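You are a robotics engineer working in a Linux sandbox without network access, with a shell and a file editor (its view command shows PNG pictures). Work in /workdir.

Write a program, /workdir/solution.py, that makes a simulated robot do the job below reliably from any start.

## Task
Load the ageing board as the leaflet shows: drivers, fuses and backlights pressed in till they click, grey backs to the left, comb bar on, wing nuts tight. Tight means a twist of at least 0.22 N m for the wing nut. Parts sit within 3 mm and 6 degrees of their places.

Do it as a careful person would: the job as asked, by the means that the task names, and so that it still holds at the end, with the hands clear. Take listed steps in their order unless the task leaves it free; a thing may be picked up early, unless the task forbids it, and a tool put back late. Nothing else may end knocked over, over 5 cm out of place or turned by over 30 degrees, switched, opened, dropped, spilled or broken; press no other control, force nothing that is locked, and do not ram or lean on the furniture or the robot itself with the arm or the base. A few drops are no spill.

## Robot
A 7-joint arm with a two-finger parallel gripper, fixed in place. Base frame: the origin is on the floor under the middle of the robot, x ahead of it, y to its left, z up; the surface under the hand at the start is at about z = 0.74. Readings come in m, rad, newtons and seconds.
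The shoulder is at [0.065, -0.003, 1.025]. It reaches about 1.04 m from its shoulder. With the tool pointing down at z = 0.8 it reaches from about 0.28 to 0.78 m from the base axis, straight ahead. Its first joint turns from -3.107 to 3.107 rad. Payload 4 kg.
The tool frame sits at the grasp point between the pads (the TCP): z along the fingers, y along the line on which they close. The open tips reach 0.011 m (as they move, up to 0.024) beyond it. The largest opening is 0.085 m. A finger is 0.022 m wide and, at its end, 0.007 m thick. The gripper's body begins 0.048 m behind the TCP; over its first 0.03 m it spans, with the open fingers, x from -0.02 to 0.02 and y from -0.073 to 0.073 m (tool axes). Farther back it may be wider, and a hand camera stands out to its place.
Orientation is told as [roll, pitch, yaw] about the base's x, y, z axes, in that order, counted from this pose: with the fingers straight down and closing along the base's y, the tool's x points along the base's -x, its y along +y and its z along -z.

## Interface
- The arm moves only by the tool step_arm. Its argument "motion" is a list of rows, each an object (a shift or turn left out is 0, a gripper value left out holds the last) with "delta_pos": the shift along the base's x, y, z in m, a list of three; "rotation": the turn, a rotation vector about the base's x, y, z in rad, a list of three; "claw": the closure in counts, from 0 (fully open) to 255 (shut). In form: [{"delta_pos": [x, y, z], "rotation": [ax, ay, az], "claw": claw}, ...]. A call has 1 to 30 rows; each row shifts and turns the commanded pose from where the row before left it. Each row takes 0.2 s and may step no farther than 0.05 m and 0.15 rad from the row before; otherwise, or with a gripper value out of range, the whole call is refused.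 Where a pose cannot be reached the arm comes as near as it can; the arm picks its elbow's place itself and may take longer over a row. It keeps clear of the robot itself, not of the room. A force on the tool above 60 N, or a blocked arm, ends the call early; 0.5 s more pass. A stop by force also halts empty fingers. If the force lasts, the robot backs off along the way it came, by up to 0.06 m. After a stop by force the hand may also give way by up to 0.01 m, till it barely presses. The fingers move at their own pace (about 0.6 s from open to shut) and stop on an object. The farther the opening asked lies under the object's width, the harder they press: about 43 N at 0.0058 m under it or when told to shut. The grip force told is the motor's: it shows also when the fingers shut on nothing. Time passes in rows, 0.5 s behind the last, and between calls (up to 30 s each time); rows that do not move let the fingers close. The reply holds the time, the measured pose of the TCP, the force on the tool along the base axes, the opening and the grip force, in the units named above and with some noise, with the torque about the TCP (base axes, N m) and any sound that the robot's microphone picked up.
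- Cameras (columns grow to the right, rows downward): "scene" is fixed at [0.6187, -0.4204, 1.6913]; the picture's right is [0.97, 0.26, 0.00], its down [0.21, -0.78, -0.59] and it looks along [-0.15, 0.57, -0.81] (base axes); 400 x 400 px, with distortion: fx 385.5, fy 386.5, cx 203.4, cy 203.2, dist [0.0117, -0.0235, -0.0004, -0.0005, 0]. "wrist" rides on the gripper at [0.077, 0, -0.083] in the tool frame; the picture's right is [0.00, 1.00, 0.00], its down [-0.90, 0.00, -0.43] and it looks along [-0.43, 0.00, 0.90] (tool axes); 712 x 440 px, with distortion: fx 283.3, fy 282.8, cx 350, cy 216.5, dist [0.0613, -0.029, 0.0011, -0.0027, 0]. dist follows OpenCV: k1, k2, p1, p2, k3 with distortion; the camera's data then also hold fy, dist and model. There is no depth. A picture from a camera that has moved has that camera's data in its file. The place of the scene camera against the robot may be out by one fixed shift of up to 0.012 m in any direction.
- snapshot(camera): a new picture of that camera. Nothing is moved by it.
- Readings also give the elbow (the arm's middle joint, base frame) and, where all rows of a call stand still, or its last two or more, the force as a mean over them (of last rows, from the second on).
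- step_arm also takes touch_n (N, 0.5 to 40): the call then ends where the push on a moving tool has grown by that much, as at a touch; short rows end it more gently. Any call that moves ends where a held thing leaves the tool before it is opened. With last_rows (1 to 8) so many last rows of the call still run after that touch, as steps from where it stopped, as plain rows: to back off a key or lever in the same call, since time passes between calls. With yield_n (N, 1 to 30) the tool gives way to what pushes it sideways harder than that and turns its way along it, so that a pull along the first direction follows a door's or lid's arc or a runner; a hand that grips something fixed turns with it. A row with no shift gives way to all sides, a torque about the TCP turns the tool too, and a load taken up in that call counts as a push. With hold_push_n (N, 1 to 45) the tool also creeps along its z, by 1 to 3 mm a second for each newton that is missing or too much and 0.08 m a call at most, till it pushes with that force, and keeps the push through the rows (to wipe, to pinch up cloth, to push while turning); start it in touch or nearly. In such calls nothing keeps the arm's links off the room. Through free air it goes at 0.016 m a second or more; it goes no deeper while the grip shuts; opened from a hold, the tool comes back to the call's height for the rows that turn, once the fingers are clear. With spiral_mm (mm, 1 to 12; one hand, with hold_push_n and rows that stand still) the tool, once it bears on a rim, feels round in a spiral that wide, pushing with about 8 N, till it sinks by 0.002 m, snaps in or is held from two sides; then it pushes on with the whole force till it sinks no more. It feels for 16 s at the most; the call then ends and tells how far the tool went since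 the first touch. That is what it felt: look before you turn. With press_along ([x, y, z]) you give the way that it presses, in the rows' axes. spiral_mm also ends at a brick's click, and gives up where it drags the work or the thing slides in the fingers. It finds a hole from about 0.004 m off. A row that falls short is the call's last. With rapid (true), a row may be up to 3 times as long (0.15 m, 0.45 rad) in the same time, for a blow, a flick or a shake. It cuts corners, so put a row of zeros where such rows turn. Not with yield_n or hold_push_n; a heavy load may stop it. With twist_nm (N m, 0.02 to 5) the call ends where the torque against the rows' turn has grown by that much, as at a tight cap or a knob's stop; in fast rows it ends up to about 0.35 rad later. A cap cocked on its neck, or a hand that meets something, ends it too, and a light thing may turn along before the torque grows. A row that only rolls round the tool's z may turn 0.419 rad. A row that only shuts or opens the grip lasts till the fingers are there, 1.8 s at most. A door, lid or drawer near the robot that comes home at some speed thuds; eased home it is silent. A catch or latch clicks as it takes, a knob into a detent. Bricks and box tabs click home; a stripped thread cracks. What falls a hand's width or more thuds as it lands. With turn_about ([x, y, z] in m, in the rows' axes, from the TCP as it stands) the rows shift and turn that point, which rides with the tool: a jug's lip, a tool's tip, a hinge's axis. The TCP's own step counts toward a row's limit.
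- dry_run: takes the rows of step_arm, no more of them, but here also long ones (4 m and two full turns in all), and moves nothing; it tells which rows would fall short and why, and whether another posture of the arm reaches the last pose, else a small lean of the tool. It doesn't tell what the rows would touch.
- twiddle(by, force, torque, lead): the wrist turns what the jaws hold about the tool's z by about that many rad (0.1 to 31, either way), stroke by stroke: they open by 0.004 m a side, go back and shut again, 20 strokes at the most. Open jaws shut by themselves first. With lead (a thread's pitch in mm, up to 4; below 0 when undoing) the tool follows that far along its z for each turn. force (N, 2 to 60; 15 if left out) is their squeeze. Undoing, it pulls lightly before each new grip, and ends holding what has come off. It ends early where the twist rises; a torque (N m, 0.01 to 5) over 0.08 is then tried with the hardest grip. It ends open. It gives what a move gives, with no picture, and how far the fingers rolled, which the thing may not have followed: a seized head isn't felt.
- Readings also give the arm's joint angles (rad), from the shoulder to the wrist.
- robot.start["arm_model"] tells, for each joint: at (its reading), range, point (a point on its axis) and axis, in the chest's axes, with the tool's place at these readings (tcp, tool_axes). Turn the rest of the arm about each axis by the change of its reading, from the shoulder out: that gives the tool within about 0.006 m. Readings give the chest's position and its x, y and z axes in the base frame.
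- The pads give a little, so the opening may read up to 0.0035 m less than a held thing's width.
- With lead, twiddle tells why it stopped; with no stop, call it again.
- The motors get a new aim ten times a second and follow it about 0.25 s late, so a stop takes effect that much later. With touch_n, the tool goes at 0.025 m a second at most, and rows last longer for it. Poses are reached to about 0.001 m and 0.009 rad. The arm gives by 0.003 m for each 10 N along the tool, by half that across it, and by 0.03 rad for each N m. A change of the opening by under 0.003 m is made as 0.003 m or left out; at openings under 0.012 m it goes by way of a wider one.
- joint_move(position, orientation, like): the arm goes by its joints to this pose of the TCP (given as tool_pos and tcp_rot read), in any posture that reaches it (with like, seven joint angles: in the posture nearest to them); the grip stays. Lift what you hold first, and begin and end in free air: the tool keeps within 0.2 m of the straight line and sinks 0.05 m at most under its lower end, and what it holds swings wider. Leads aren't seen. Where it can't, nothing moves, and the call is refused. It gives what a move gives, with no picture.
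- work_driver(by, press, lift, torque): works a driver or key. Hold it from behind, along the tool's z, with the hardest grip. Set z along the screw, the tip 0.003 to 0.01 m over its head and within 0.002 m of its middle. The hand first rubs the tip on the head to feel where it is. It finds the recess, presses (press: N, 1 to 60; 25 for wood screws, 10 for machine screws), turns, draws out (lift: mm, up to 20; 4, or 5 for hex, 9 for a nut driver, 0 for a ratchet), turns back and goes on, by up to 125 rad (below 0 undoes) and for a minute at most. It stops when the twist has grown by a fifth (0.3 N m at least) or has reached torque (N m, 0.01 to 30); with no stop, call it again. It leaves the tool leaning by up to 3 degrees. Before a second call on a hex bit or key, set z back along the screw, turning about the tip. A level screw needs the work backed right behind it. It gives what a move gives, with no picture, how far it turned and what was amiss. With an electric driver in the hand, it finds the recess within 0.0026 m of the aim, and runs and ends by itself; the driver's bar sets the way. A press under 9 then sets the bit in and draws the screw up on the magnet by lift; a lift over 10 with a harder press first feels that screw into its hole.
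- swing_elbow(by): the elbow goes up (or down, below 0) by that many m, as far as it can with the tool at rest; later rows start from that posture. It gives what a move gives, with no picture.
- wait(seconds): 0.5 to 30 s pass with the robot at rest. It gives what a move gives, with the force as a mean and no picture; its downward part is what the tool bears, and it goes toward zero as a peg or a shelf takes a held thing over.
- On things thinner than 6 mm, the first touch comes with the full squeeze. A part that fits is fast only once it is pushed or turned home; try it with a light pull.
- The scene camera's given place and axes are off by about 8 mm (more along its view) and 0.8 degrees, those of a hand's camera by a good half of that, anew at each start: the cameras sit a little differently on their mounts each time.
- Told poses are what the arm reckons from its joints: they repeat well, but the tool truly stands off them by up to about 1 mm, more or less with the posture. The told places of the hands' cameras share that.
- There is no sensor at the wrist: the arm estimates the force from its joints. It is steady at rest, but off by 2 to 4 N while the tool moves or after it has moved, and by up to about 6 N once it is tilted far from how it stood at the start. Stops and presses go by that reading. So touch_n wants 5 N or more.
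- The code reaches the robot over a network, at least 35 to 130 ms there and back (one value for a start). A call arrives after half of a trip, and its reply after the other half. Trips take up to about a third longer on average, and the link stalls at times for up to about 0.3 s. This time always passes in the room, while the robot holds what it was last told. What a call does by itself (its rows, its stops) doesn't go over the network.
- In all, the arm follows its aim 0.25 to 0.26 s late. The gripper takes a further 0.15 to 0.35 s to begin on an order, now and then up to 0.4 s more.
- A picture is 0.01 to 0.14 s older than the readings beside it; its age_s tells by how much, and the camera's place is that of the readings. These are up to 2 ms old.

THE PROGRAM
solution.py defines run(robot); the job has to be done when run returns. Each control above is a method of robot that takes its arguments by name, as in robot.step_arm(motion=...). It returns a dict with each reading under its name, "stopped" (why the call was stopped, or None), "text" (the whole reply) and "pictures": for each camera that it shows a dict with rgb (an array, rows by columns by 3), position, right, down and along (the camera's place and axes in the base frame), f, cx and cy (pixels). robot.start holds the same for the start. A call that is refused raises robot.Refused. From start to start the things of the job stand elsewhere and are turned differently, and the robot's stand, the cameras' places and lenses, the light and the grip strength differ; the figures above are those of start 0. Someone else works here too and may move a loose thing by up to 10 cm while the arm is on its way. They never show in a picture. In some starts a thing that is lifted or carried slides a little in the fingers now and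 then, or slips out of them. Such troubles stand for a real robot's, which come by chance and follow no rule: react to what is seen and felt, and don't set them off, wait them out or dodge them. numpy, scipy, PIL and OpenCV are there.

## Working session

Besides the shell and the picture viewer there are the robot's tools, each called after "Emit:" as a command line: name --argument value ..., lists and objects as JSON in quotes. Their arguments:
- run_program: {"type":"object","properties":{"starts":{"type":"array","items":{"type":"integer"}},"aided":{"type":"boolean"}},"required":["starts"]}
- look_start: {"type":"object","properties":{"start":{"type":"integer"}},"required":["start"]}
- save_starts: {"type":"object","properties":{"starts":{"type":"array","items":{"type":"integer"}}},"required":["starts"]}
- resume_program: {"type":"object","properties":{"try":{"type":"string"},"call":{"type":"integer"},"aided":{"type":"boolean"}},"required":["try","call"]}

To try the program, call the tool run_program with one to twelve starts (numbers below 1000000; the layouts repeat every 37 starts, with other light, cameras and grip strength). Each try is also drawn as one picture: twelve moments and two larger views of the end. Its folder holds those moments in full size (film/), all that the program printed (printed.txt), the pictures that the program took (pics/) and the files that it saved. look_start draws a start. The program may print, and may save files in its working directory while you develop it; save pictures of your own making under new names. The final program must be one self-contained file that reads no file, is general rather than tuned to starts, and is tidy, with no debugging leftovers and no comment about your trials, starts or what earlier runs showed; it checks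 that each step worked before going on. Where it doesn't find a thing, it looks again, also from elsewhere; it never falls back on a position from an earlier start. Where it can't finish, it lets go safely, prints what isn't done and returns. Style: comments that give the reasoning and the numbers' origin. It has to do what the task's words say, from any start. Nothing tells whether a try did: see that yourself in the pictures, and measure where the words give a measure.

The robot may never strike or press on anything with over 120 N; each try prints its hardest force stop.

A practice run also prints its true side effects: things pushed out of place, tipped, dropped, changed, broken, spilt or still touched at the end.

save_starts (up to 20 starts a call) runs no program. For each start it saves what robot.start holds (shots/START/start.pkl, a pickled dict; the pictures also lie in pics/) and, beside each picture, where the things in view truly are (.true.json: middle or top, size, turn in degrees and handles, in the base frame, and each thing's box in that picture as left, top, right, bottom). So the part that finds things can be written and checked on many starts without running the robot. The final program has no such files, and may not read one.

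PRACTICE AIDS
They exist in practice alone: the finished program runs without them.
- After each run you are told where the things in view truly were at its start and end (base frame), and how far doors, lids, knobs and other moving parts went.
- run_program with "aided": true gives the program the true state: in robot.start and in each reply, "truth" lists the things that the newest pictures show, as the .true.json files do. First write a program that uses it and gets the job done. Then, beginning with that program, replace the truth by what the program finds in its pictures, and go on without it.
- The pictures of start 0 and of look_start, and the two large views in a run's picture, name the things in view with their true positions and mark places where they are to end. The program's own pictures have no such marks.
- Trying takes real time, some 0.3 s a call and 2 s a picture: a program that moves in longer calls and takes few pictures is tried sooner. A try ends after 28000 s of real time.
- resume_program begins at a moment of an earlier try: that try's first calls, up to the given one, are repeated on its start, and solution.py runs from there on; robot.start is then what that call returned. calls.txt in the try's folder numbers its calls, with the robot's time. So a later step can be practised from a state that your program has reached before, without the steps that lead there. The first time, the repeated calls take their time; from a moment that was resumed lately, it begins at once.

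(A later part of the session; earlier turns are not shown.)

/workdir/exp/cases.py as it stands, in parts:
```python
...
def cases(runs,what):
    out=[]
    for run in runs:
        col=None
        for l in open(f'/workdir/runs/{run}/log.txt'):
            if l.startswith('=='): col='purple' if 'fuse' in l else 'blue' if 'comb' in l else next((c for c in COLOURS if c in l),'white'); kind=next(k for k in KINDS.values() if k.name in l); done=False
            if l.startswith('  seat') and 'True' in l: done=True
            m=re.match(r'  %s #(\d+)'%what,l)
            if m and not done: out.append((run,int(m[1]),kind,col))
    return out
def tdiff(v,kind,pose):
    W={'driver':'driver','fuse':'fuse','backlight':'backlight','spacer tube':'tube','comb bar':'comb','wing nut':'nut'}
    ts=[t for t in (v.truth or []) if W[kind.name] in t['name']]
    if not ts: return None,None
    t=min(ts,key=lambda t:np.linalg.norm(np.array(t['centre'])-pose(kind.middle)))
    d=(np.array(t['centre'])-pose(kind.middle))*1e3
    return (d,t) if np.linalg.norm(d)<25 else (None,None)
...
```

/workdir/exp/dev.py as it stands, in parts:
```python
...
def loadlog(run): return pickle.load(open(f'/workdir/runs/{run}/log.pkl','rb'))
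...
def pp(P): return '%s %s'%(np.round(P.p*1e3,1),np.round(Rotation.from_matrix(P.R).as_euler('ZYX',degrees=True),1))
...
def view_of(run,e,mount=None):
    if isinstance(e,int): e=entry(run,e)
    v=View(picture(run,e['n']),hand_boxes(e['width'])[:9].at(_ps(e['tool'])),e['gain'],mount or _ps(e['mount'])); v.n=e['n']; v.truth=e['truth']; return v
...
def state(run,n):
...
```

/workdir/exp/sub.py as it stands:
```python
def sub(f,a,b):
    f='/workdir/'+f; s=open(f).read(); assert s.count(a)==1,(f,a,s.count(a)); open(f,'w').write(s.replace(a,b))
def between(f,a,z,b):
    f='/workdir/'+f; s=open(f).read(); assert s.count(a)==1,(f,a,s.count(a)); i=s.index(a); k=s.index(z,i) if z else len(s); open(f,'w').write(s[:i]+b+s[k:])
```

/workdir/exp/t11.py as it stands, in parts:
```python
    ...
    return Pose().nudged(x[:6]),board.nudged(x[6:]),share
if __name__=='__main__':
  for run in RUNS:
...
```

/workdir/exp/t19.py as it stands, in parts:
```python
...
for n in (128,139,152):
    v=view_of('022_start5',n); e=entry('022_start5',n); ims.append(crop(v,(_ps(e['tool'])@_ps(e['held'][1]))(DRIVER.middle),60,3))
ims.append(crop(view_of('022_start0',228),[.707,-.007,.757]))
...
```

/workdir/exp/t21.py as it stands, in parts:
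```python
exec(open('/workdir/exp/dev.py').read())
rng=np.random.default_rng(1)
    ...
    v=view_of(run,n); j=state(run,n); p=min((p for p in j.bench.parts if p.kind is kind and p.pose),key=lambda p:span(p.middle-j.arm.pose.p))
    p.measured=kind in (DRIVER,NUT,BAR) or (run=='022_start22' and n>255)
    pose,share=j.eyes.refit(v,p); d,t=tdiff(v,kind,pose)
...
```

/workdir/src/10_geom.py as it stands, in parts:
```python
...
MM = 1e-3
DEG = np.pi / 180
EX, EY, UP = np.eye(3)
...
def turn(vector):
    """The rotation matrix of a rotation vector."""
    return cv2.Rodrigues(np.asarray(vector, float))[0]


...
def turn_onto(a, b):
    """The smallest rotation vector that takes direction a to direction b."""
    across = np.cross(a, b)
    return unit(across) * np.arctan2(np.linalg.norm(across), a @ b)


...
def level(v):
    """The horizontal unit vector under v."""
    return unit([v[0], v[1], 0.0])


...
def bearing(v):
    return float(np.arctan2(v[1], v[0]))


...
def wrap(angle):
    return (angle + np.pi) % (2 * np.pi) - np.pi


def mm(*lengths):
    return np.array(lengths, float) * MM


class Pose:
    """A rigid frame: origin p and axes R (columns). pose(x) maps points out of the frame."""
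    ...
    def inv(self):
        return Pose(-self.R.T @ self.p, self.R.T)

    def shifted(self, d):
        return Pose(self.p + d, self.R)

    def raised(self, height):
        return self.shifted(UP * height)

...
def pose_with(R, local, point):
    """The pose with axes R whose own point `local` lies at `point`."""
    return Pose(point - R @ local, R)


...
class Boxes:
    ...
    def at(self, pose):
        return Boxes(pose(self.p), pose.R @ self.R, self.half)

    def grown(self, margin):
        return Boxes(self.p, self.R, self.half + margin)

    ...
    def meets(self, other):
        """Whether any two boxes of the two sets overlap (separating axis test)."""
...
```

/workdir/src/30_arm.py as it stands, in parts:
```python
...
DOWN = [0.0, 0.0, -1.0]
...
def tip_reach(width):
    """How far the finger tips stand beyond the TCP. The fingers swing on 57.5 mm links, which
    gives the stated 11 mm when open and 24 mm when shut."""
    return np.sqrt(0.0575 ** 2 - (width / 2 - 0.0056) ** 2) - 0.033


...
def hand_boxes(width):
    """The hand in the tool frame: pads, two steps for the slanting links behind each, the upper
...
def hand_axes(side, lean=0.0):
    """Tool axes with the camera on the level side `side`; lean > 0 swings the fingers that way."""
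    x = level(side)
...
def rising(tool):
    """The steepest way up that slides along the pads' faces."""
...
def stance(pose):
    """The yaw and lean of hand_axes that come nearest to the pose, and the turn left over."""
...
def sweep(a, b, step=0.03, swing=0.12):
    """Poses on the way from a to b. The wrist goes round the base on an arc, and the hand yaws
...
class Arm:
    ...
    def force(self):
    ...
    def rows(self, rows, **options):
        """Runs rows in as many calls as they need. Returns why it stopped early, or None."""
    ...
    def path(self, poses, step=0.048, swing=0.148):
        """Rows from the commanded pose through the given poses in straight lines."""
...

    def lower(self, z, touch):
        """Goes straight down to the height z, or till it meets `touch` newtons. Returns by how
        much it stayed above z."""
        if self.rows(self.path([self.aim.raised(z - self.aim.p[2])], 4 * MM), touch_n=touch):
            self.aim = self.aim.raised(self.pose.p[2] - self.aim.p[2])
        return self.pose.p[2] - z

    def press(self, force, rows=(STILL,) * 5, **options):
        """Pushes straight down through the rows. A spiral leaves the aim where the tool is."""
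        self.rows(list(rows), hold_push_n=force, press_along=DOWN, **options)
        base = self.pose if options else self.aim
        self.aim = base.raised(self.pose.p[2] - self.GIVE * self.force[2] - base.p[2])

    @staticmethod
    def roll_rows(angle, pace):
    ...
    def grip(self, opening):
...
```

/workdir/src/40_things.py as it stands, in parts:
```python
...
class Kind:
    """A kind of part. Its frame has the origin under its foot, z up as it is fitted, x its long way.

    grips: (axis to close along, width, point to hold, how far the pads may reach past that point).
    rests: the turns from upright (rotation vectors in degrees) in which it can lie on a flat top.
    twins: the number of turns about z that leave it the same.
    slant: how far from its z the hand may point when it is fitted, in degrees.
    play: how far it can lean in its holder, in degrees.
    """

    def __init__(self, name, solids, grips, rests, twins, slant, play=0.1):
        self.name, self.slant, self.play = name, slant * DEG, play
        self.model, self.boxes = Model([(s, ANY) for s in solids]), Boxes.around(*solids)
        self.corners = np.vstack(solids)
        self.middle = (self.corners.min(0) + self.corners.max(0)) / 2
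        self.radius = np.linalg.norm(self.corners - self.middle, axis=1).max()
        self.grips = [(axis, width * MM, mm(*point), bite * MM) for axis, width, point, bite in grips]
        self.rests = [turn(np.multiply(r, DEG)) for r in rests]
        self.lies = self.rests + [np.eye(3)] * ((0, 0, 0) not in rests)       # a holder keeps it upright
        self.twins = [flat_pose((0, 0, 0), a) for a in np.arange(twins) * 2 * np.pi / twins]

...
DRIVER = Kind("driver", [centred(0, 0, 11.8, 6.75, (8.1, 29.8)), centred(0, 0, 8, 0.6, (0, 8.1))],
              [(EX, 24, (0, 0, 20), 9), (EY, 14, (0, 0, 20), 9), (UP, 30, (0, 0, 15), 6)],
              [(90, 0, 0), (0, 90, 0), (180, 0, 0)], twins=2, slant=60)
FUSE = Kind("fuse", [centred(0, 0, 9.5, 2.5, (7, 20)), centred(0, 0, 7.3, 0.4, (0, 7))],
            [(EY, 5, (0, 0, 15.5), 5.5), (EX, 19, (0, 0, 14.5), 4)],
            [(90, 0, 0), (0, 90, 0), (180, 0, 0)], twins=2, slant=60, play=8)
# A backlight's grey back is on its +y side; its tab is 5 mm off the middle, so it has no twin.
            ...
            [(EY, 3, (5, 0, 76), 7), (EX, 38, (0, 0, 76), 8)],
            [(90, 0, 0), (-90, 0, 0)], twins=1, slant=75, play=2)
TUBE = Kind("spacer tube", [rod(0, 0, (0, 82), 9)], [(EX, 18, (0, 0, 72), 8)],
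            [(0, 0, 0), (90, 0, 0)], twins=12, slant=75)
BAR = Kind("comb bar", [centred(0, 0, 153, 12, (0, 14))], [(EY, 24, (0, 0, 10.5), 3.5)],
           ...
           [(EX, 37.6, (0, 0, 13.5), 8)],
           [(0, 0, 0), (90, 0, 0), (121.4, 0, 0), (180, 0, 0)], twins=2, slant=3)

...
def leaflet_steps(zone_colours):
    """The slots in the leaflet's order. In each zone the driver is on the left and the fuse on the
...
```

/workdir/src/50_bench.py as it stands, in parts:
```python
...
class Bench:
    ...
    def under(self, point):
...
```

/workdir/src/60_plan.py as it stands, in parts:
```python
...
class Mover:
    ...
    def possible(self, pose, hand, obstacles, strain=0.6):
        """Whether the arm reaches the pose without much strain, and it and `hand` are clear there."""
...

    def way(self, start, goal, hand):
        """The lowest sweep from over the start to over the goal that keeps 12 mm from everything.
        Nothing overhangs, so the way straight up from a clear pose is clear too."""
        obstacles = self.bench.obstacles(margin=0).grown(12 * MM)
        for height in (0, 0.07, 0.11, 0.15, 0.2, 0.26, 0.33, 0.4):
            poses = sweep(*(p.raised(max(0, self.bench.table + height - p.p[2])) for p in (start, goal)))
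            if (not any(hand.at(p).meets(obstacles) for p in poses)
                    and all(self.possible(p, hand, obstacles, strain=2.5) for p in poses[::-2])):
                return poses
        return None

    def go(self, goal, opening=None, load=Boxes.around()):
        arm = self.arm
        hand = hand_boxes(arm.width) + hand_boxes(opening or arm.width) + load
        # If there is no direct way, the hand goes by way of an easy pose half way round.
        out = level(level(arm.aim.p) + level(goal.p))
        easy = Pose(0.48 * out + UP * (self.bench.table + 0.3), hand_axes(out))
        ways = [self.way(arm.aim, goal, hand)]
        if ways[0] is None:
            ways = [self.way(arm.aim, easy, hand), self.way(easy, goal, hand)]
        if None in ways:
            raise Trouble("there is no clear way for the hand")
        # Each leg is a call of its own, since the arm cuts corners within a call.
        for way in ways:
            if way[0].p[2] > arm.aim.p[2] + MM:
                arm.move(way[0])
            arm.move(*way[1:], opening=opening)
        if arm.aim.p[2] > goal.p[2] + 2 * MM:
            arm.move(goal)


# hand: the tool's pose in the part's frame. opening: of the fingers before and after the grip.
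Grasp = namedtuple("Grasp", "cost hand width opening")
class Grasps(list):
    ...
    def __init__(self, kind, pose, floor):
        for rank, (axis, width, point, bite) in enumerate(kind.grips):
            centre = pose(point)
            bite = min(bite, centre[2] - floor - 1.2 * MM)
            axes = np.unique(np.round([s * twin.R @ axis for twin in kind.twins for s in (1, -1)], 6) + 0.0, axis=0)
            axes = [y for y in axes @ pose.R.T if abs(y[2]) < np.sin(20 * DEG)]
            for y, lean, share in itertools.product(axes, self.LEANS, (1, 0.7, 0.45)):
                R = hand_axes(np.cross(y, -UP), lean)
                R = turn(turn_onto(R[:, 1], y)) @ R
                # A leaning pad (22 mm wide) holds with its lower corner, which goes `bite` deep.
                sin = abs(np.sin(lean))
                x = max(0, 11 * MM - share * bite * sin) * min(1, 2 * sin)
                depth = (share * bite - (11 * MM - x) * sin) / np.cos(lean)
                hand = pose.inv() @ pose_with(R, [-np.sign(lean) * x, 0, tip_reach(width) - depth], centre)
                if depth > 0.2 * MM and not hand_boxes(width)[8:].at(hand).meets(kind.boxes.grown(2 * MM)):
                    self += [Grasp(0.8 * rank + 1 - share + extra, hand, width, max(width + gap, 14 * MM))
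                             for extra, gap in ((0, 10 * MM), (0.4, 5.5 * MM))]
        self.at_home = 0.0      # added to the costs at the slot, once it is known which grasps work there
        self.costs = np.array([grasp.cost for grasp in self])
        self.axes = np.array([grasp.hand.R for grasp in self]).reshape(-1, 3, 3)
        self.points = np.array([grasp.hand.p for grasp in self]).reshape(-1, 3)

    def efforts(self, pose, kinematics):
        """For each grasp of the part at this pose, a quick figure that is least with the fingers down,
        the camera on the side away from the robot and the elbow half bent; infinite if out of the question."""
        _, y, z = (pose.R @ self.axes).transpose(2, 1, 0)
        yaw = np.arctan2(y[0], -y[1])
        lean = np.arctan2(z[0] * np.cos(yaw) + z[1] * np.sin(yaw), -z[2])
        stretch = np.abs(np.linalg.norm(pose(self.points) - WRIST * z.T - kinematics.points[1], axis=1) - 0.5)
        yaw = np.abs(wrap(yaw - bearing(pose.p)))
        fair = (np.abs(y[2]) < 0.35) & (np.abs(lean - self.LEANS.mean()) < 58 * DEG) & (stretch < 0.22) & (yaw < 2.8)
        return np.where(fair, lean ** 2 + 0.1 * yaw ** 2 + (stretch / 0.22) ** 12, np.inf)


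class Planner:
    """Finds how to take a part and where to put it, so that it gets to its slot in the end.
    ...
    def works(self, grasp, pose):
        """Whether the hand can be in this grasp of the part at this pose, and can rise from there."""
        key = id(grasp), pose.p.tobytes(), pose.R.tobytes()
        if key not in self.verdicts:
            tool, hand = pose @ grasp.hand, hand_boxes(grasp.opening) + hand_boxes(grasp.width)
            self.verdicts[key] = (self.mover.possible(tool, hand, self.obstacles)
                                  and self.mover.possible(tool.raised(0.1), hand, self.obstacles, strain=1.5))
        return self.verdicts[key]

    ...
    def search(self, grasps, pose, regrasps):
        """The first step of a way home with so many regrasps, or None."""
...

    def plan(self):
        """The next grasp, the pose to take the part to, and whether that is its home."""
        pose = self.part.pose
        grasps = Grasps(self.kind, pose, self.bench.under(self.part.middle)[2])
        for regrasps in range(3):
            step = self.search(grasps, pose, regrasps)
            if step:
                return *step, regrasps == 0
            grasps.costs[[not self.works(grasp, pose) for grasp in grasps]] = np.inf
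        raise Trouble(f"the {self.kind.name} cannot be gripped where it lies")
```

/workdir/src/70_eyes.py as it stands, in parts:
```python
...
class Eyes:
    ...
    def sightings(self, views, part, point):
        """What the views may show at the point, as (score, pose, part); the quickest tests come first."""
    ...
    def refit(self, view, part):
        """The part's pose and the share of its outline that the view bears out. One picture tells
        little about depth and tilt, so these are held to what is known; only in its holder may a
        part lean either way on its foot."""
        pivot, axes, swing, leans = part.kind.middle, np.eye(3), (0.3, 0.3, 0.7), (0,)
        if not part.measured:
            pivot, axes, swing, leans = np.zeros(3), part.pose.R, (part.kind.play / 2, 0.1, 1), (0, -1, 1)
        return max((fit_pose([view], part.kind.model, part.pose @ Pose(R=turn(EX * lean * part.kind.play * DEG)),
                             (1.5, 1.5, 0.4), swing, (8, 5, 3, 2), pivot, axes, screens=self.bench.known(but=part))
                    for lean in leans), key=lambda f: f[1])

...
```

```bash
cd /workdir && cat > /tmp/ed.py <<'E'
exec(open('/workdir/exp/sub.py').read())
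between('src/60_plan.py','    def way(self','    def go(self','''    def way(self, start, goal, hand, strain=2.5):
        """The lowest sweep from over the start to over the goal that keeps 12 mm from everything.
        Nothing overhangs, so the way straight up from a clear pose is clear too."""
        obstacles = self.bench.obstacles(margin=0).grown(12 * MM)
        for height in (0, 0.07, 0.11, 0.15, 0.2, 0.26, 0.33, 0.4):
            poses = sweep(*(p.raised(max(0, self.bench.table + height - p.p[2])) for p in (start, goal)))
            if (not any(hand.at(p).meets(obstacles) for p in poses)
                    and (not strain or all(self.possible(p, hand, obstacles, strain) for p in poses[::-2]))):
                return poses
        return None

''')
sub('src/60_plan.py','''        # If there is no direct way, the hand goes by way of an easy pose half way round.
''','''        # If there is no direct way, the hand goes by way of an easy pose half way round. On the way
        # there the strain only gets less.
''')
sub('src/60_plan.py','self.way(arm.aim, easy, hand), self','self.way(arm.aim, easy, hand, strain=None), self')
between('src/60_plan.py','# hand: the tool','        self.at_home = 0.0','''class Grasp(namedtuple("Grasp", "cost hand width opening")):
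    """hand: the tool's pose in the part's frame. opening: of the fingers before and after the grip."""

    def holds(self, kind):
        """Whether both pads bear on the part with more than their 3 mm rim, and nothing else of the
        hand touches it."""
        part = kind.boxes.at(self.hand.inv())
        pads = hand_boxes(self.width)[[0, 4]].grown(mm(-3, 0.7, -3 * min(1, self.width / 0.03) ** 0 + 1.5))
        return (pads[[0]].meets(part) and pads[[1]].meets(part)
                and not hand_boxes(self.width)[:8].grown(-0.7 * MM * EY).meets(part)
                and not hand_boxes(self.width)[8:].meets(part.grown(2 * MM)))


class Grasps(list):
    """The grasps of a part that rests in one way, with their costs and axes as arrays. Makeshift
    grasps take it by an end or by its upper edge; they do for getting it out of a tight spot."""

    # With more lean the camera (below 0) or the wrist (above 0) would touch the table.
    LEANS = np.arange(-40, 66, 5) * DEG

    def __init__(self, kind, pose, floor, makeshift=False):
        for rank, (axis, width, point, bite) in enumerate(kind.grips + kind.spare_grips * makeshift):
            centre = pose(point)
            bite = min(bite, centre[2] - floor - 1.2 * MM)
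            axes = np.unique(np.round([s * twin.R @ axis for twin in kind.twins for s in (1, -1)], 6) + 0.0, axis=0)
            axes = [y for y in axes @ pose.R.T if abs(y[2]) < np.sin(50 * DEG)]
            for y, lean, share in itertools.product(axes, self.LEANS[::1 + makeshift], (1, 0.7, 0.45)[:3 - 2 * makeshift]):
                R = hand_axes(np.cross(y, -UP), lean)
                R = turn(turn_onto(R[:, 1], y)) @ R
                # A leaning pad (22 mm wide) holds with its lower corner, which goes `bite` deep.
                sin = abs(np.sin(lean))
                x = max(0, 11 * MM - share * bite * sin) * min(1, 2 * sin)
                depth = (share * bite - (11 * MM - x) * sin) / np.cos(lean)
                tool = pose_with(R, [-np.sign(lean) * x, 0, tip_reach(width) - depth], centre)
                for aside, up in itertools.product((0, -6, 6, -12, 12), (0, 3, 6, 9)) if makeshift else [(0, 0)]:
                    hand = pose.inv() @ tool.shifted((aside * level(np.cross(y, UP)) + up * rising(tool)) * MM)
                    cost = 0.8 * min(rank, 2) + 1 - share + 0.08 * abs(aside) + 0.15 * up
                    wide, narrow = (Grasp(cost + extra, hand, width, max(width + gap, 14 * MM))
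                                    for extra, gap in ((0, 10 * MM), (0.4, 5.5 * MM)))
                    if depth > 0.2 * MM and wide.holds(kind):
                        self += [narrow] if makeshift else [wide, narrow]
''')
sub('src/60_plan.py','mm(-3, 0.7, -3 * min(1, self.width / 0.03) ** 0 + 1.5)','mm(-3, 0.7, -1.5)')
sub('src/60_plan.py','with more than their 3 mm rim','with more than their very rim')
sub('src/60_plan.py','(np.abs(y[2]) < 0.35) & ','(np.abs(y[2]) < 0.77) & ')
sub('src/60_plan.py','lean ** 2 + 0.1 * yaw ** 2','lean ** 2 + 8 * y[2] ** 2 + 0.1 * yaw ** 2')
sub('src/60_plan.py','self.mover.possible(tool.raised(0.1), hand, self.obstacles, strain=1.5))','''not hand.at(tool.shifted(0.015 * rising(tool))).meets(self.obstacles)
                                  and self.mover.possible(tool.shifted(0.035 * rising(tool)).raised(0.065), hand,
                                                          self.obstacles, strain=1.5))''')
between('src/60_plan.py','    def plan(self)',None,'''    def plan(self, chance):
        """The next grasp, the pose to take the part to, and whether that is its home. `chance` (0 or more)
        shuffles the grasps' order by that much, so that a grasp that has failed is not tried for ever."""
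        pose = self.part.pose
        for makeshift in (False, True):
            grasps = Grasps(self.kind, pose, self.bench.under(self.part.middle)[2], makeshift)
            grasps.costs += chance * np.random.random(len(grasps))
            for regrasps in range(makeshift, 3):
                step = self.search(grasps, pose, regrasps)
                if step:
                    return *step, regrasps == 0
                grasps.costs[[not self.works(grasp, pose) for grasp in grasps]] = np.inf
        return None
''')
sub('src/60_plan.py','key = id(grasp), pose.p.tobytes(), pose.R.tobytes()','key = grasp, pose.p.tobytes(), pose.R.tobytes()')
sub('src/40_things.py','''    def __init__(self, name, solids, grips, rests, twins, slant, play=0.1):''','''    def __init__(self, name, solids, grips, rests, twins, slant, play=0, spare_grips=()):''')
sub('src/40_things.py','''        self.grips = [(axis, width * MM, mm(*point), bite * MM) for axis, width, point, bite in grips]
''','''        self.grips, self.spare_grips = ([(axis, width * MM, mm(*point), bite * MM) for axis, width, point, bite in some]
                                        for some in (grips, spare_grips))
''')
sub('src/40_things.py','''    rests: the turns''','''    spare_grips: more of them, good only for moving the part about.
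    rests: the turns''')
sub('src/40_things.py','''twins=2, slant=60)
FUSE''','''twins=2, slant=60, spare_grips=[(UP, 21.7, (0, 0, 19), 3)])
FUSE''')
sub('src/40_things.py','twins=2, slant=60, play=8)','twins=2, slant=60, play=8, spare_grips=[(UP, 20, (0, 0, 10), 3)])')
sub('src/40_things.py','twins=1, slant=75, play=2)','''twins=1, slant=75, play=2,
            spare_grips=[(EX, 38, (0, 0, z), 7) for z in (46, 17)]
            + [(EY, 3, (x, 0, z), 5) for x in (-13, 13) for z in (76, 46, 17)])''')
sub('src/40_things.py','twins=12, slant=75)','twins=12, slant=75, spare_grips=[(EX, 18, (0, 0, z), 7) for z in (41, 10)])')
sub('src/40_things.py','twins=2, slant=3)','twins=2, slant=3, spare_grips=[(EY, 16, (0, 0, 5), 4)])')
sub('src/70_eyes.py','if not part.measured:','if part.kind.play and not part.measured:')
between('src/30_arm.py','    def lower(self','    def press(self','''    def lower(self, z, touch, way=UP):
        """Goes down along the line `way` to the height z, or till it meets `touch` newtons. Returns by
        how much it stayed above z."""
        def level_with(height):
            return self.aim.shifted(way * (height - self.aim.p[2]) / way[2])

        if self.rows(self.path([level_with(z)], 4 * MM), touch_n=touch):
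            self.aim = level_with(self.pose.p[2])
        return self.pose.p[2] - z

''')
sub('src/30_arm.py','''        """Pushes straight down through the rows. A spiral leaves the aim where the tool is."""
        self.rows(list(rows), hold_push_n=force, press_along=DOWN, **options)
''','''        """Pushes straight down through the rows. Returns why it stopped early, or None.
        A spiral leaves the aim where the tool is."""
        stopped = self.rows(list(rows), hold_push_n=force, press_along=DOWN, **options)
''')
sub('src/30_arm.py','''self.GIVE * self.force[2] - base.p[2])
''','''self.GIVE * self.force[2] - base.p[2])
        return stopped
''')
E
python /tmp/ed.py && cat > exp/t22.py <<'E'
exec(open('/workdir/exp/dev.py').read())
def show(r,p):
    if not r: return None
    g,end,ish=r; a=p.pose@g.hand; b=end@g.hand
    return 'w=%.0f c=%.1f pick yaw %.0f lean %.0f roll %.0f -> %s lean %.0f hand %s'%(g.width*1e3,g.cost,wrap(stance(a)[0]-bearing(a.p))/DEG,stance(a)[1]/DEG,np.arcsin(a.y[2])/DEG,'HOME' if ish else 'stage',stance(b)[1]/DEG,(g.hand.p*1e3).round(1))
if __name__=='__main__':
  for run,col in (('022_start2','white'),('022_start5','green'),('022_start6','green')):
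    L=loadlog(run); j=state(run,L[-1]['n']); b=j.bench
    p=[p for p in b.parts if p.kind is DRIVER and p.colour==col][0]
    ns=[e['n'] for e in L]; views=[view_of(run,n) for n in ns[-3:]]
    import re
    l=[l for l in open(f'/workdir/runs/{run}/log.txt') if 'revisit driver' in l][-1]; x=[float(t) for t in re.findall(r'-?\d+\.\d*',l)]
    p.pose=Pose(np.array(x[:3])*MM,Rotation.from_euler('ZYX',x[3:6],degrees=True).as_matrix())
    slot=[s for s in leaflet_steps(b.zone_colours) if s.kind is DRIVER and s.colour==col][0]
    t=time.time(); print(run,show(Planner(j.mover,p,b.board@slot.pose).plan(0),p),time.time()-t)
  run='022_start22'; ns=[e['n'] for e in loadlog(run)]; k=ns.index(287); j=state(run,287); b=j.bench
  p=[p for p in b.parts if p.kind is FUSE and p.pose is None][0]; p.likely=Pose([.4435,-.4564,.7444],turn(UP*-88*DEG))
  views=[view_of(run,n) for n in ns[k:k+3]]; t=time.time()
  for sc,pose,o in j.eyes.sightings(views,p,p.likely(FUSE.middle)): print('%.2f'%sc,pp(pose),tdiff(views[0],FUSE,pose)[0],pose.tilt/DEG,time.time()-t)
  p.pose=pose; slot=leaflet_steps(b.zone_colours)[4]
  t=time.time(); print(run,show(Planner(j.mover,p,b.board@slot.pose).plan(0),p),time.time()-t)
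E
python exp/t22.py
```

```text
022_start2 w=22 c=3.4 pick yaw -100 lean -40 roll -0 -> stage lean 50 hand [13.4 28.6 19. ] 2.6160221099853516
022_start5 w=30 c=2.9 pick yaw -92 lean -0 roll 0 -> stage lean -9 hand [-3.8 23.4 15. ] 2.6719493865966797
022_start6 w=24 c=1.8 pick yaw -113 lean -40 roll -1 -> stage lean -40 hand [-0.  26.5  6.9] 2.9671967029571533
0.68 [ 444.1 -455.4  744.4] [-89.    1.9  -0.9] [6.699 0.691 3.653] 2.11305935785819 0.02401876449584961
0.69 [ 448.5 -453.3  745.1] [94.4 -6.6 24.6] [-1.732 -1.015  3.888] 25.43615709878295 0.48669862747192383
0.58 [ 439.1 -455.   755.8] [92.8 -4.3 91.9] [ 1.906 -0.498  2.529] 91.84715766259173 2.3003571033477783
022_start22 None 2.5971221923828125
```

```bash
cd /workdir && wc -l src/*.py
```

```text
  176 src/10_geom.py
  184 src/20_fit.py
  261 src/30_arm.py
  155 src/40_things.py
  326 src/50_bench.py
  196 src/60_plan.py
  209 src/70_eyes.py
  256 src/80_job.py
 1763 total
```

```bash
cd /workdir && cat src/10_geom.py src/20_fit.py
```

```text
import functools
import itertools
from collections import namedtuple

import cv2
import numpy as np
from scipy import ndimage
from scipy.spatial import ConvexHull
from scipy.spatial.transform import Rotation

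MM = 1e-3
DEG = np.pi / 180
EX, EY, UP = np.eye(3)


class Trouble(Exception):
    """A step did not come out as it should."""


# ---------------------------------------------------------------- geometry

def turn(vector):
    """The rotation matrix of a rotation vector."""
    return cv2.Rodrigues(np.asarray(vector, float))[0]


def turn_between(a, b):
    """The rotation vector (base axes) that takes orientation a to orientation b."""
    return Rotation.from_matrix(b @ a.T).as_rotvec()


def turn_onto(a, b):
    """The smallest rotation vector that takes direction a to direction b."""
    across = np.cross(a, b)
    return unit(across) * np.arctan2(np.linalg.norm(across), a @ b)


def unit(v):
    return np.asarray(v, float) / (np.linalg.norm(v) + 1e-12)


def level(v):
    """The horizontal unit vector under v."""
    return unit([v[0], v[1], 0.0])


def heading(angle):
    return np.array([np.cos(angle), np.sin(angle), 0.0])


def bearing(v):
    return float(np.arctan2(v[1], v[0]))


def span(v):
    """The horizontal length of v, or of each row of v."""
    return np.linalg.norm(np.asarray(v)[..., :2], axis=-1)


def wrap(angle):
    return (angle + np.pi) % (2 * np.pi) - np.pi


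def mm(*lengths):
    return np.array(lengths, float) * MM


class Pose:
    """A rigid frame: origin p and axes R (columns). pose(x) maps points out of the frame."""

    def __init__(self, p=(0, 0, 0), R=np.eye(3)):
        self.p, self.R = np.array(p, float), np.array(R, float)
        self.x, self.y, self.z = self.R.T

    def __call__(self, points):
        return np.asarray(points, float) @ self.R.T + self.p

    def __matmul__(self, other):
        return Pose(self(other.p), self.R @ other.R)

    def inv(self):
        return Pose(-self.R.T @ self.p, self.R.T)

    def shifted(self, d):
        return Pose(self.p + d, self.R)

    def raised(self, height):
        return self.shifted(UP * height)

    def nudged(self, x):
        """Shifted by x[:3] and turned by x[3:6] about its origin, both in the outer axes."""
        return Pose(self.p + x[:3], turn(x[3:6]) @ self.R)

    def turned(self, vector, about):
        R = turn(vector)
        return Pose(about + R @ (self.p - about), R @ self.R)

    @property
    def tilt(self):
        return np.arccos(np.clip(self.z[2], -1, 1))


def flat_pose(p, yaw=0.0):
    return Pose(p, turn(UP * yaw))


def pose_with(R, local, point):
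    """The pose with axes R whose own point `local` lies at `point`."""
    return Pose(point - R @ local, R)


def box(xs, ys, zs):
    """The corners of a box whose limits are given in mm."""
    return mm(*itertools.product(xs, ys, zs))


def rod(x, y, zs, radius):
    """The corners of an upright 24-sided prism that stands for a cylinder (mm)."""
    return mm(*[(x + radius * np.cos(a), y + radius * np.sin(a), z) for z in zs for a in np.arange(24) * np.pi / 12])


class Boxes:
    """Oriented boxes, as arrays of their middles, axes and half sizes."""

    def __init__(self, p, R, half):
        self.p, self.R, self.half = p, R, half

    @staticmethod
    def around(*solids):
        """One box along the frame's axes round each list of corners."""
        low, high = (np.array([f(s, axis=0) for s in solids]).reshape(-1, 3) for f in (np.min, np.max))
        return Boxes((low + high) / 2, np.tile(np.eye(3), (len(solids), 1, 1)), (high - low) / 2)

    @staticmethod
    def join(sets):
        sets = [Boxes.around(), *sets]
        return Boxes(*(np.concatenate([getattr(s, name) for s in sets]) for name in ("p", "R", "half")))

    def __add__(self, other):
        return Boxes.join([self, other])

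    def __getitem__(self, index):
        return Boxes(self.p[index], self.R[index], self.half[index])

    def at(self, pose):
        return Boxes(pose(self.p), pose.R @ self.R, self.half)

    def grown(self, margin):
        return Boxes(self.p, self.R, self.half + margin)

    def extent(self):
        """Half sizes along the outer axes."""
        return np.einsum("nij,nj->ni", np.abs(self.R), self.half)

    def corners(self):
        signs = np.array(list(itertools.product((-1, 1), repeat=3)))
        return self.p[:, None] + np.einsum("nij,nkj->nki", self.R, signs * self.half[:, None])

    def planes(self):
        """For each box six rows (normal, offset); inside, normal . point + offset < 0 for all."""
        normals = np.concatenate([self.R, -self.R], axis=2).transpose(0, 2, 1)
        offsets = -np.einsum("nki,ni->nk", normals, self.p) - np.tile(self.half, 2)
        return list(np.concatenate([normals, offsets[..., None]], axis=2))

    def holds(self, points):
        local = np.einsum("nij,mni->mnj", self.R, points[:, None] - self.p)
        return (np.abs(local) < self.half).all(2).any(1)

    def meets(self, other):
        """Whether any two boxes of the two sets overlap (separating axis test)."""
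        i, j = np.nonzero((np.abs(self.p[:, None] - other.p) < self.extent()[:, None] + other.extent()).all(2))
        A, B = self.R[i].transpose(0, 2, 1), other.R[j].transpose(0, 2, 1)
        axes = np.concatenate([A, B, np.cross(A[:, :, None], B[:, None]).reshape(-1, 9, 3)], axis=1)
        apart = np.abs(axes @ (self.p[i] - other.p[j])[..., None])
        room = np.abs(axes @ self.R[i]) @ self.half[i, :, None] + np.abs(axes @ other.R[j]) @ other.half[j, :, None]
        return bool((apart <= room + 1e-9).all(1).any())


# ---------------------------------------------------------------- pictures and model fitting

class View:
    """One picture, freed of lens distortion, with its camera and the hand's boxes at that time."""

    def __init__(self, picture, hand, gain, mount):
        self.f = np.array([picture["f"], picture.get("fy", picture["f"])], float)
        self.c = np.array([picture["cx"], picture["cy"]], float)
        rgb = np.asarray(picture["rgb"], np.float32)[:, :, :3] * np.float32(gain)
        self.shape = rgb.shape[:2]
        K = np.array([[self.f[0], 0, self.c[0]], [0, self.f[1], self.c[1]], [0, 0, 1]])
        maps = cv2.initUndistortRectifyMap(K, np.array(picture.get("dist", np.zeros(5)), float), None, K,
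                                           self.shape[::-1], cv2.CV_32FC1)
        self.rgb = cv2.GaussianBlur(cv2.remap(rgb, *maps, cv2.INTER_CUBIC, borderMode=cv2.BORDER_REPLICATE),
                                    (0, 0), 0.6)
        self.filled = cv2.remap(np.ones(self.shape, np.uint8), *maps, cv2.INTER_NEAREST)
        axes = np.column_stack([picture["right"], picture["down"], picture["along"]])
        self.told = Pose(picture["position"], Rotation.from_matrix(axes).as_matrix())
        self.pose, self.hand = self.told @ mount, hand

    def lens(self, points):
        """Pixels of points in the camera's frame."""
        return points[..., :2] / np.maximum(points[..., 2:], 1e-3) * self.f + self.c

    def pixels(self, points):
        return self.lens(self.pose.inv()(points))

    def sample(self, px, image, how=cv2.INTER_LINEAR):
        """The image's values at a table of pixels; 0 outside the picture."""
        px = np.clip(px, -9, 9999).astype(np.float32)
        return cv2.remap(image, px[..., 0], px[..., 1], how)

    def sees(self, px):
        return self.sample(px[None], self.filled, cv2.INTER_NEAREST)[0] > 0

    def paint(self, image, solids, value, rim=0):
        """Fills the outline of each convex solid with `value`, and 2 px either side of it with `rim`."""
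        for corners in solids:
            seen = self.pose.inv()(corners)
            front, back = seen[seen[:, 2] > 0.01], seen[seen[:, 2] <= 0.01]
            if len(front):
                cuts = [a + (b - a) * (a[2] - 0.01) / (a[2] - b[2]) for a in front for b in back]
                hull = cv2.convexHull(np.rint(self.lens(np.vstack([front, *cuts]))).astype(np.int32))
                cv2.fillConvexPoly(image, hull, value)
                cv2.polylines(image, [hull], True, rim, 4)


# What tells a solid from its surroundings: weights on red, green and blue whose sum is higher
# inside. ANY takes whatever change of colour is the strongest, LINE a thin bright line.
DARK, GREENER, REDDER = np.array([[-0.25, -0.5, -0.25], [-0.5, 1, -0.5], [1, -1, 0]])
PALER, LINE, ANY = np.array([[0.6, 0.2, 0.2], [0.4, 0.3, 0.3], [0, 0, 0]])


class Model:
    """The edges of a thing, made from convex solids given as (corners, contrast)."""

    def __init__(self, solids):
        edges, self.planes = [], []
        for corners, contrast in solids:
            hull = ConvexHull(corners)
            normals = hull.equations[:, :3]
            # Shrunk a little, so that a solid does not hide its own edges.
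            self.planes.append(np.unique(hull.equations.round(6), axis=0) + [0, 0, 0, 0.15 * MM])
            for face, k in np.ndindex(*hull.neighbors.shape):
                other = hull.neighbors[face, k]
                if face < other and normals[face] @ normals[other] < 0.999:
                    a, b = corners[np.delete(hull.simplices[face], k)]
                    if (b - a) @ np.cross(normals[face], normals[other]) < 0:
                        a, b = b, a         # anticlockwise round the first face
                    edges.append((a, b - a, normals[face], normals[other], contrast))
        self.start, self.run, self.first, self.second, self.contrast = map(np.array, zip(*edges))
        # Sharp edges between two faces in view show too, but with no known sign.
        self.crease = ((self.first * self.second).sum(1) < 0.3) & ~self.contrast.any(1)

    def outline(self, view, pose, screens, spacing):
        """Points on the edges that the view shows, with their directions and contrasts."""
        eye = pose.inv()(view.pose.p)
        first, second = (((eye - self.start) * normals).sum(1) > 0 for normals in (self.first, self.second))
        shown = np.nonzero((first != second) | (first & self.crease))[0]
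        sight = self.start[shown] + self.run[shown] / 2 - eye
        lengths = np.linalg.norm(np.cross(self.run[shown], sight), axis=1) / (sight ** 2).sum(1) * view.f[0]
        ends = np.cumsum(lengths)
        at = np.arange(spacing / 2, ends[-1], spacing)
        k = np.searchsorted(ends, at)
        share, edge = 1 - (ends[k] - at) / lengths[k], shown[k]
        points = self.start[edge] + share[:, None] * self.run[edge]
        # Blur rounds a corner, so the last 1.5 px of a long edge are left out.
        keep = (np.minimum(share, 1 - share) * lengths[k] > 1.5) | (lengths[k] < 8)
        keep &= ~blocked(eye, points, self.planes)
        keep &= ~blocked(view.pose.p, pose(points), (view.hand + screens).planes())
        run = self.run[edge] * np.where(first[edge], 1, -1)[:, None]
        return points[keep], run[keep], self.contrast[edge[keep]]


def blocked(eye, points, solids):
    """Which points are hidden from the eye by convex solids, each given by its planes."""
    if not solids:
        return np.zeros(len(points), bool)
    planes, starts = np.vstack(solids), np.cumsum([0] + [len(s) for s in solids[:-1]])
    rate = (points - eye) @ planes[:, :3].T + 1e-12
    cut = -(planes[:, :3] @ eye + planes[:, 3]) / rate
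    enters = np.maximum.reduceat(np.where(rate < 0, cut, -np.inf), starts, axis=1)
    leaves = np.minimum.reduceat(np.where(rate > 0, cut, np.inf), starts, axis=1)
    return ((enters < leaves) & (enters > 0) & (enters < 1)).any(1)


def find_edges(view, model, pose, screens, reach, spacing):
    """Looks up to `reach` px across the model's outline for the edge that belongs there.

    Returns the outline points where one was found, with their normals and the edges' pixels,
    and the number of outline points in view.
    """
    points, run, weights = model.outline(view, pose, screens, spacing)
    px = view.pixels(pose(points))
    along = view.pixels(pose(points + 1e-3 * run)) - px
    along /= np.linalg.norm(along, axis=1, keepdims=True) + 1e-12
    normal = np.column_stack([-along[:, 1], along[:, 0]])
    ok = view.sees(px + (reach + 2) * normal) & view.sees(px - (reach + 2) * normal) if len(px) else []
    points, weights, px, along, normal = (a[ok] for a in (points, weights, px, along, normal))
    if not len(px):
        return (points, normal, px), 0
    steps = np.arange(-reach - 2, reach + 2.01, 0.5)
    across = px[:, None] + steps[None, :, None] * normal[:, None]
    colour = np.mean([view.sample(across + s * along[:, None], view.rgb) for s in (-1, 0, 1)], axis=0)
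    drop = (colour[:, 2:-6] + colour[:, 3:-5] - colour[:, 5:-3] - colour[:, 6:-2]) / 3
    ridge = colour[:, 4:-4] - (colour[:, 1:-7] + colour[:, 7:-1]) / 2
    score = np.einsum("nsc,nc->ns", np.where((weights == LINE).all(1)[:, None, None], ridge, drop), weights)
    score = np.where(weights.any(1)[:, None], score, np.linalg.norm(drop, axis=2) / np.sqrt(2))
    steps = steps[4:-4]
    peak = np.zeros_like(score)
    peak[:, 1:-1] = score[:, 1:-1] * ((score[:, 1:-1] >= score[:, :-2]) & (score[:, 1:-1] > score[:, 2:]))
    # Of several edges the nearer one wins, unless the other is much the stronger.
    best = np.clip(np.argmax(np.sqrt(np.maximum(peak, 0)) * (1 - 0.5 * (steps / reach) ** 2), axis=1),
                   1, len(steps) - 2)
    n = np.arange(len(px))
    before, top, after = score[n, best - 1], score[n, best], score[n, best + 1]
    offset = steps[best] + 0.25 * np.clip((before - after) / np.minimum(before - 2 * top + after, -1e-6), -1, 1)
    ok = peak[n, best] > 4      # grey levels per px; the grain stays under 3
    return (points[ok], normal[ok], (px + offset[:, None] * normal)[ok]), len(px)


def fit(views, model, place, sigma, reaches, screens=Boxes.around(), spacing=3.0):
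    """Fits the numbers x of place(x, k), the model's pose for view k, to the pictures' edges.

    sigma is how far each number is expected to lie from 0; `screens` may hide the model.
    Returns x and the share of the visible outline that ends within 1 px of an edge.
    """
    sigma = np.asarray(sigma, float)
    x, share = np.zeros(len(sigma)), 0.0
    for reach in reaches:
        found = [find_edges(v, model, place(x, k), screens, reach, spacing) for k, v in enumerate(views)]

        def misses(x):
            return np.concatenate([((views[k].pixels(place(x, k)(points)) - edge) * normal).sum(1)
                                   for k, ((points, normal, edge), _) in enumerate(found)])

        miss = misses(x)
        if len(miss) < 8:
            return x, 0.0
        slope = np.column_stack([(misses(x + d) - miss) / 0.01 for d in np.diag(sigma * 0.01)])
        step = np.zeros(len(x))
        for scale in np.geomspace(reach / 2, max(reach / 8, 0.4), 6):
            # Cauchy weights drop edges that belong to something else. Neighbouring points
            # share their errors, so each counts as if good to 1 px only.
            weight = 1 / (1 + ((miss + slope @ step) / scale) ** 2)
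            step = -np.linalg.solve(slope.T @ (slope * weight[:, None]) + np.eye(len(x)),
                                    slope.T @ (miss * weight) + x / sigma)
        x = x + step * sigma
        share = (np.abs(miss + slope @ step) < 1).sum() / sum(n for _, n in found)
    return x, share


def fit_pose(views, model, guess, shift, swing, reaches, pivot=np.zeros(3), axes=np.eye(3), **options):
    """Fits a model's pose. It is expected within `shift` (mm) of the guess along the given axes,
    and within `swing` (degrees) about them, turning on the model's point `pivot`."""
    about = guess(pivot)

    def place(x, _=None):
        return guess.turned(axes @ x[3:], about).shifted(axes @ x[:3])

    x, share = fit(views, model, place, np.concatenate([mm(*shift), np.multiply(swing, DEG)]), reaches, **options)
    return place(x), share
```

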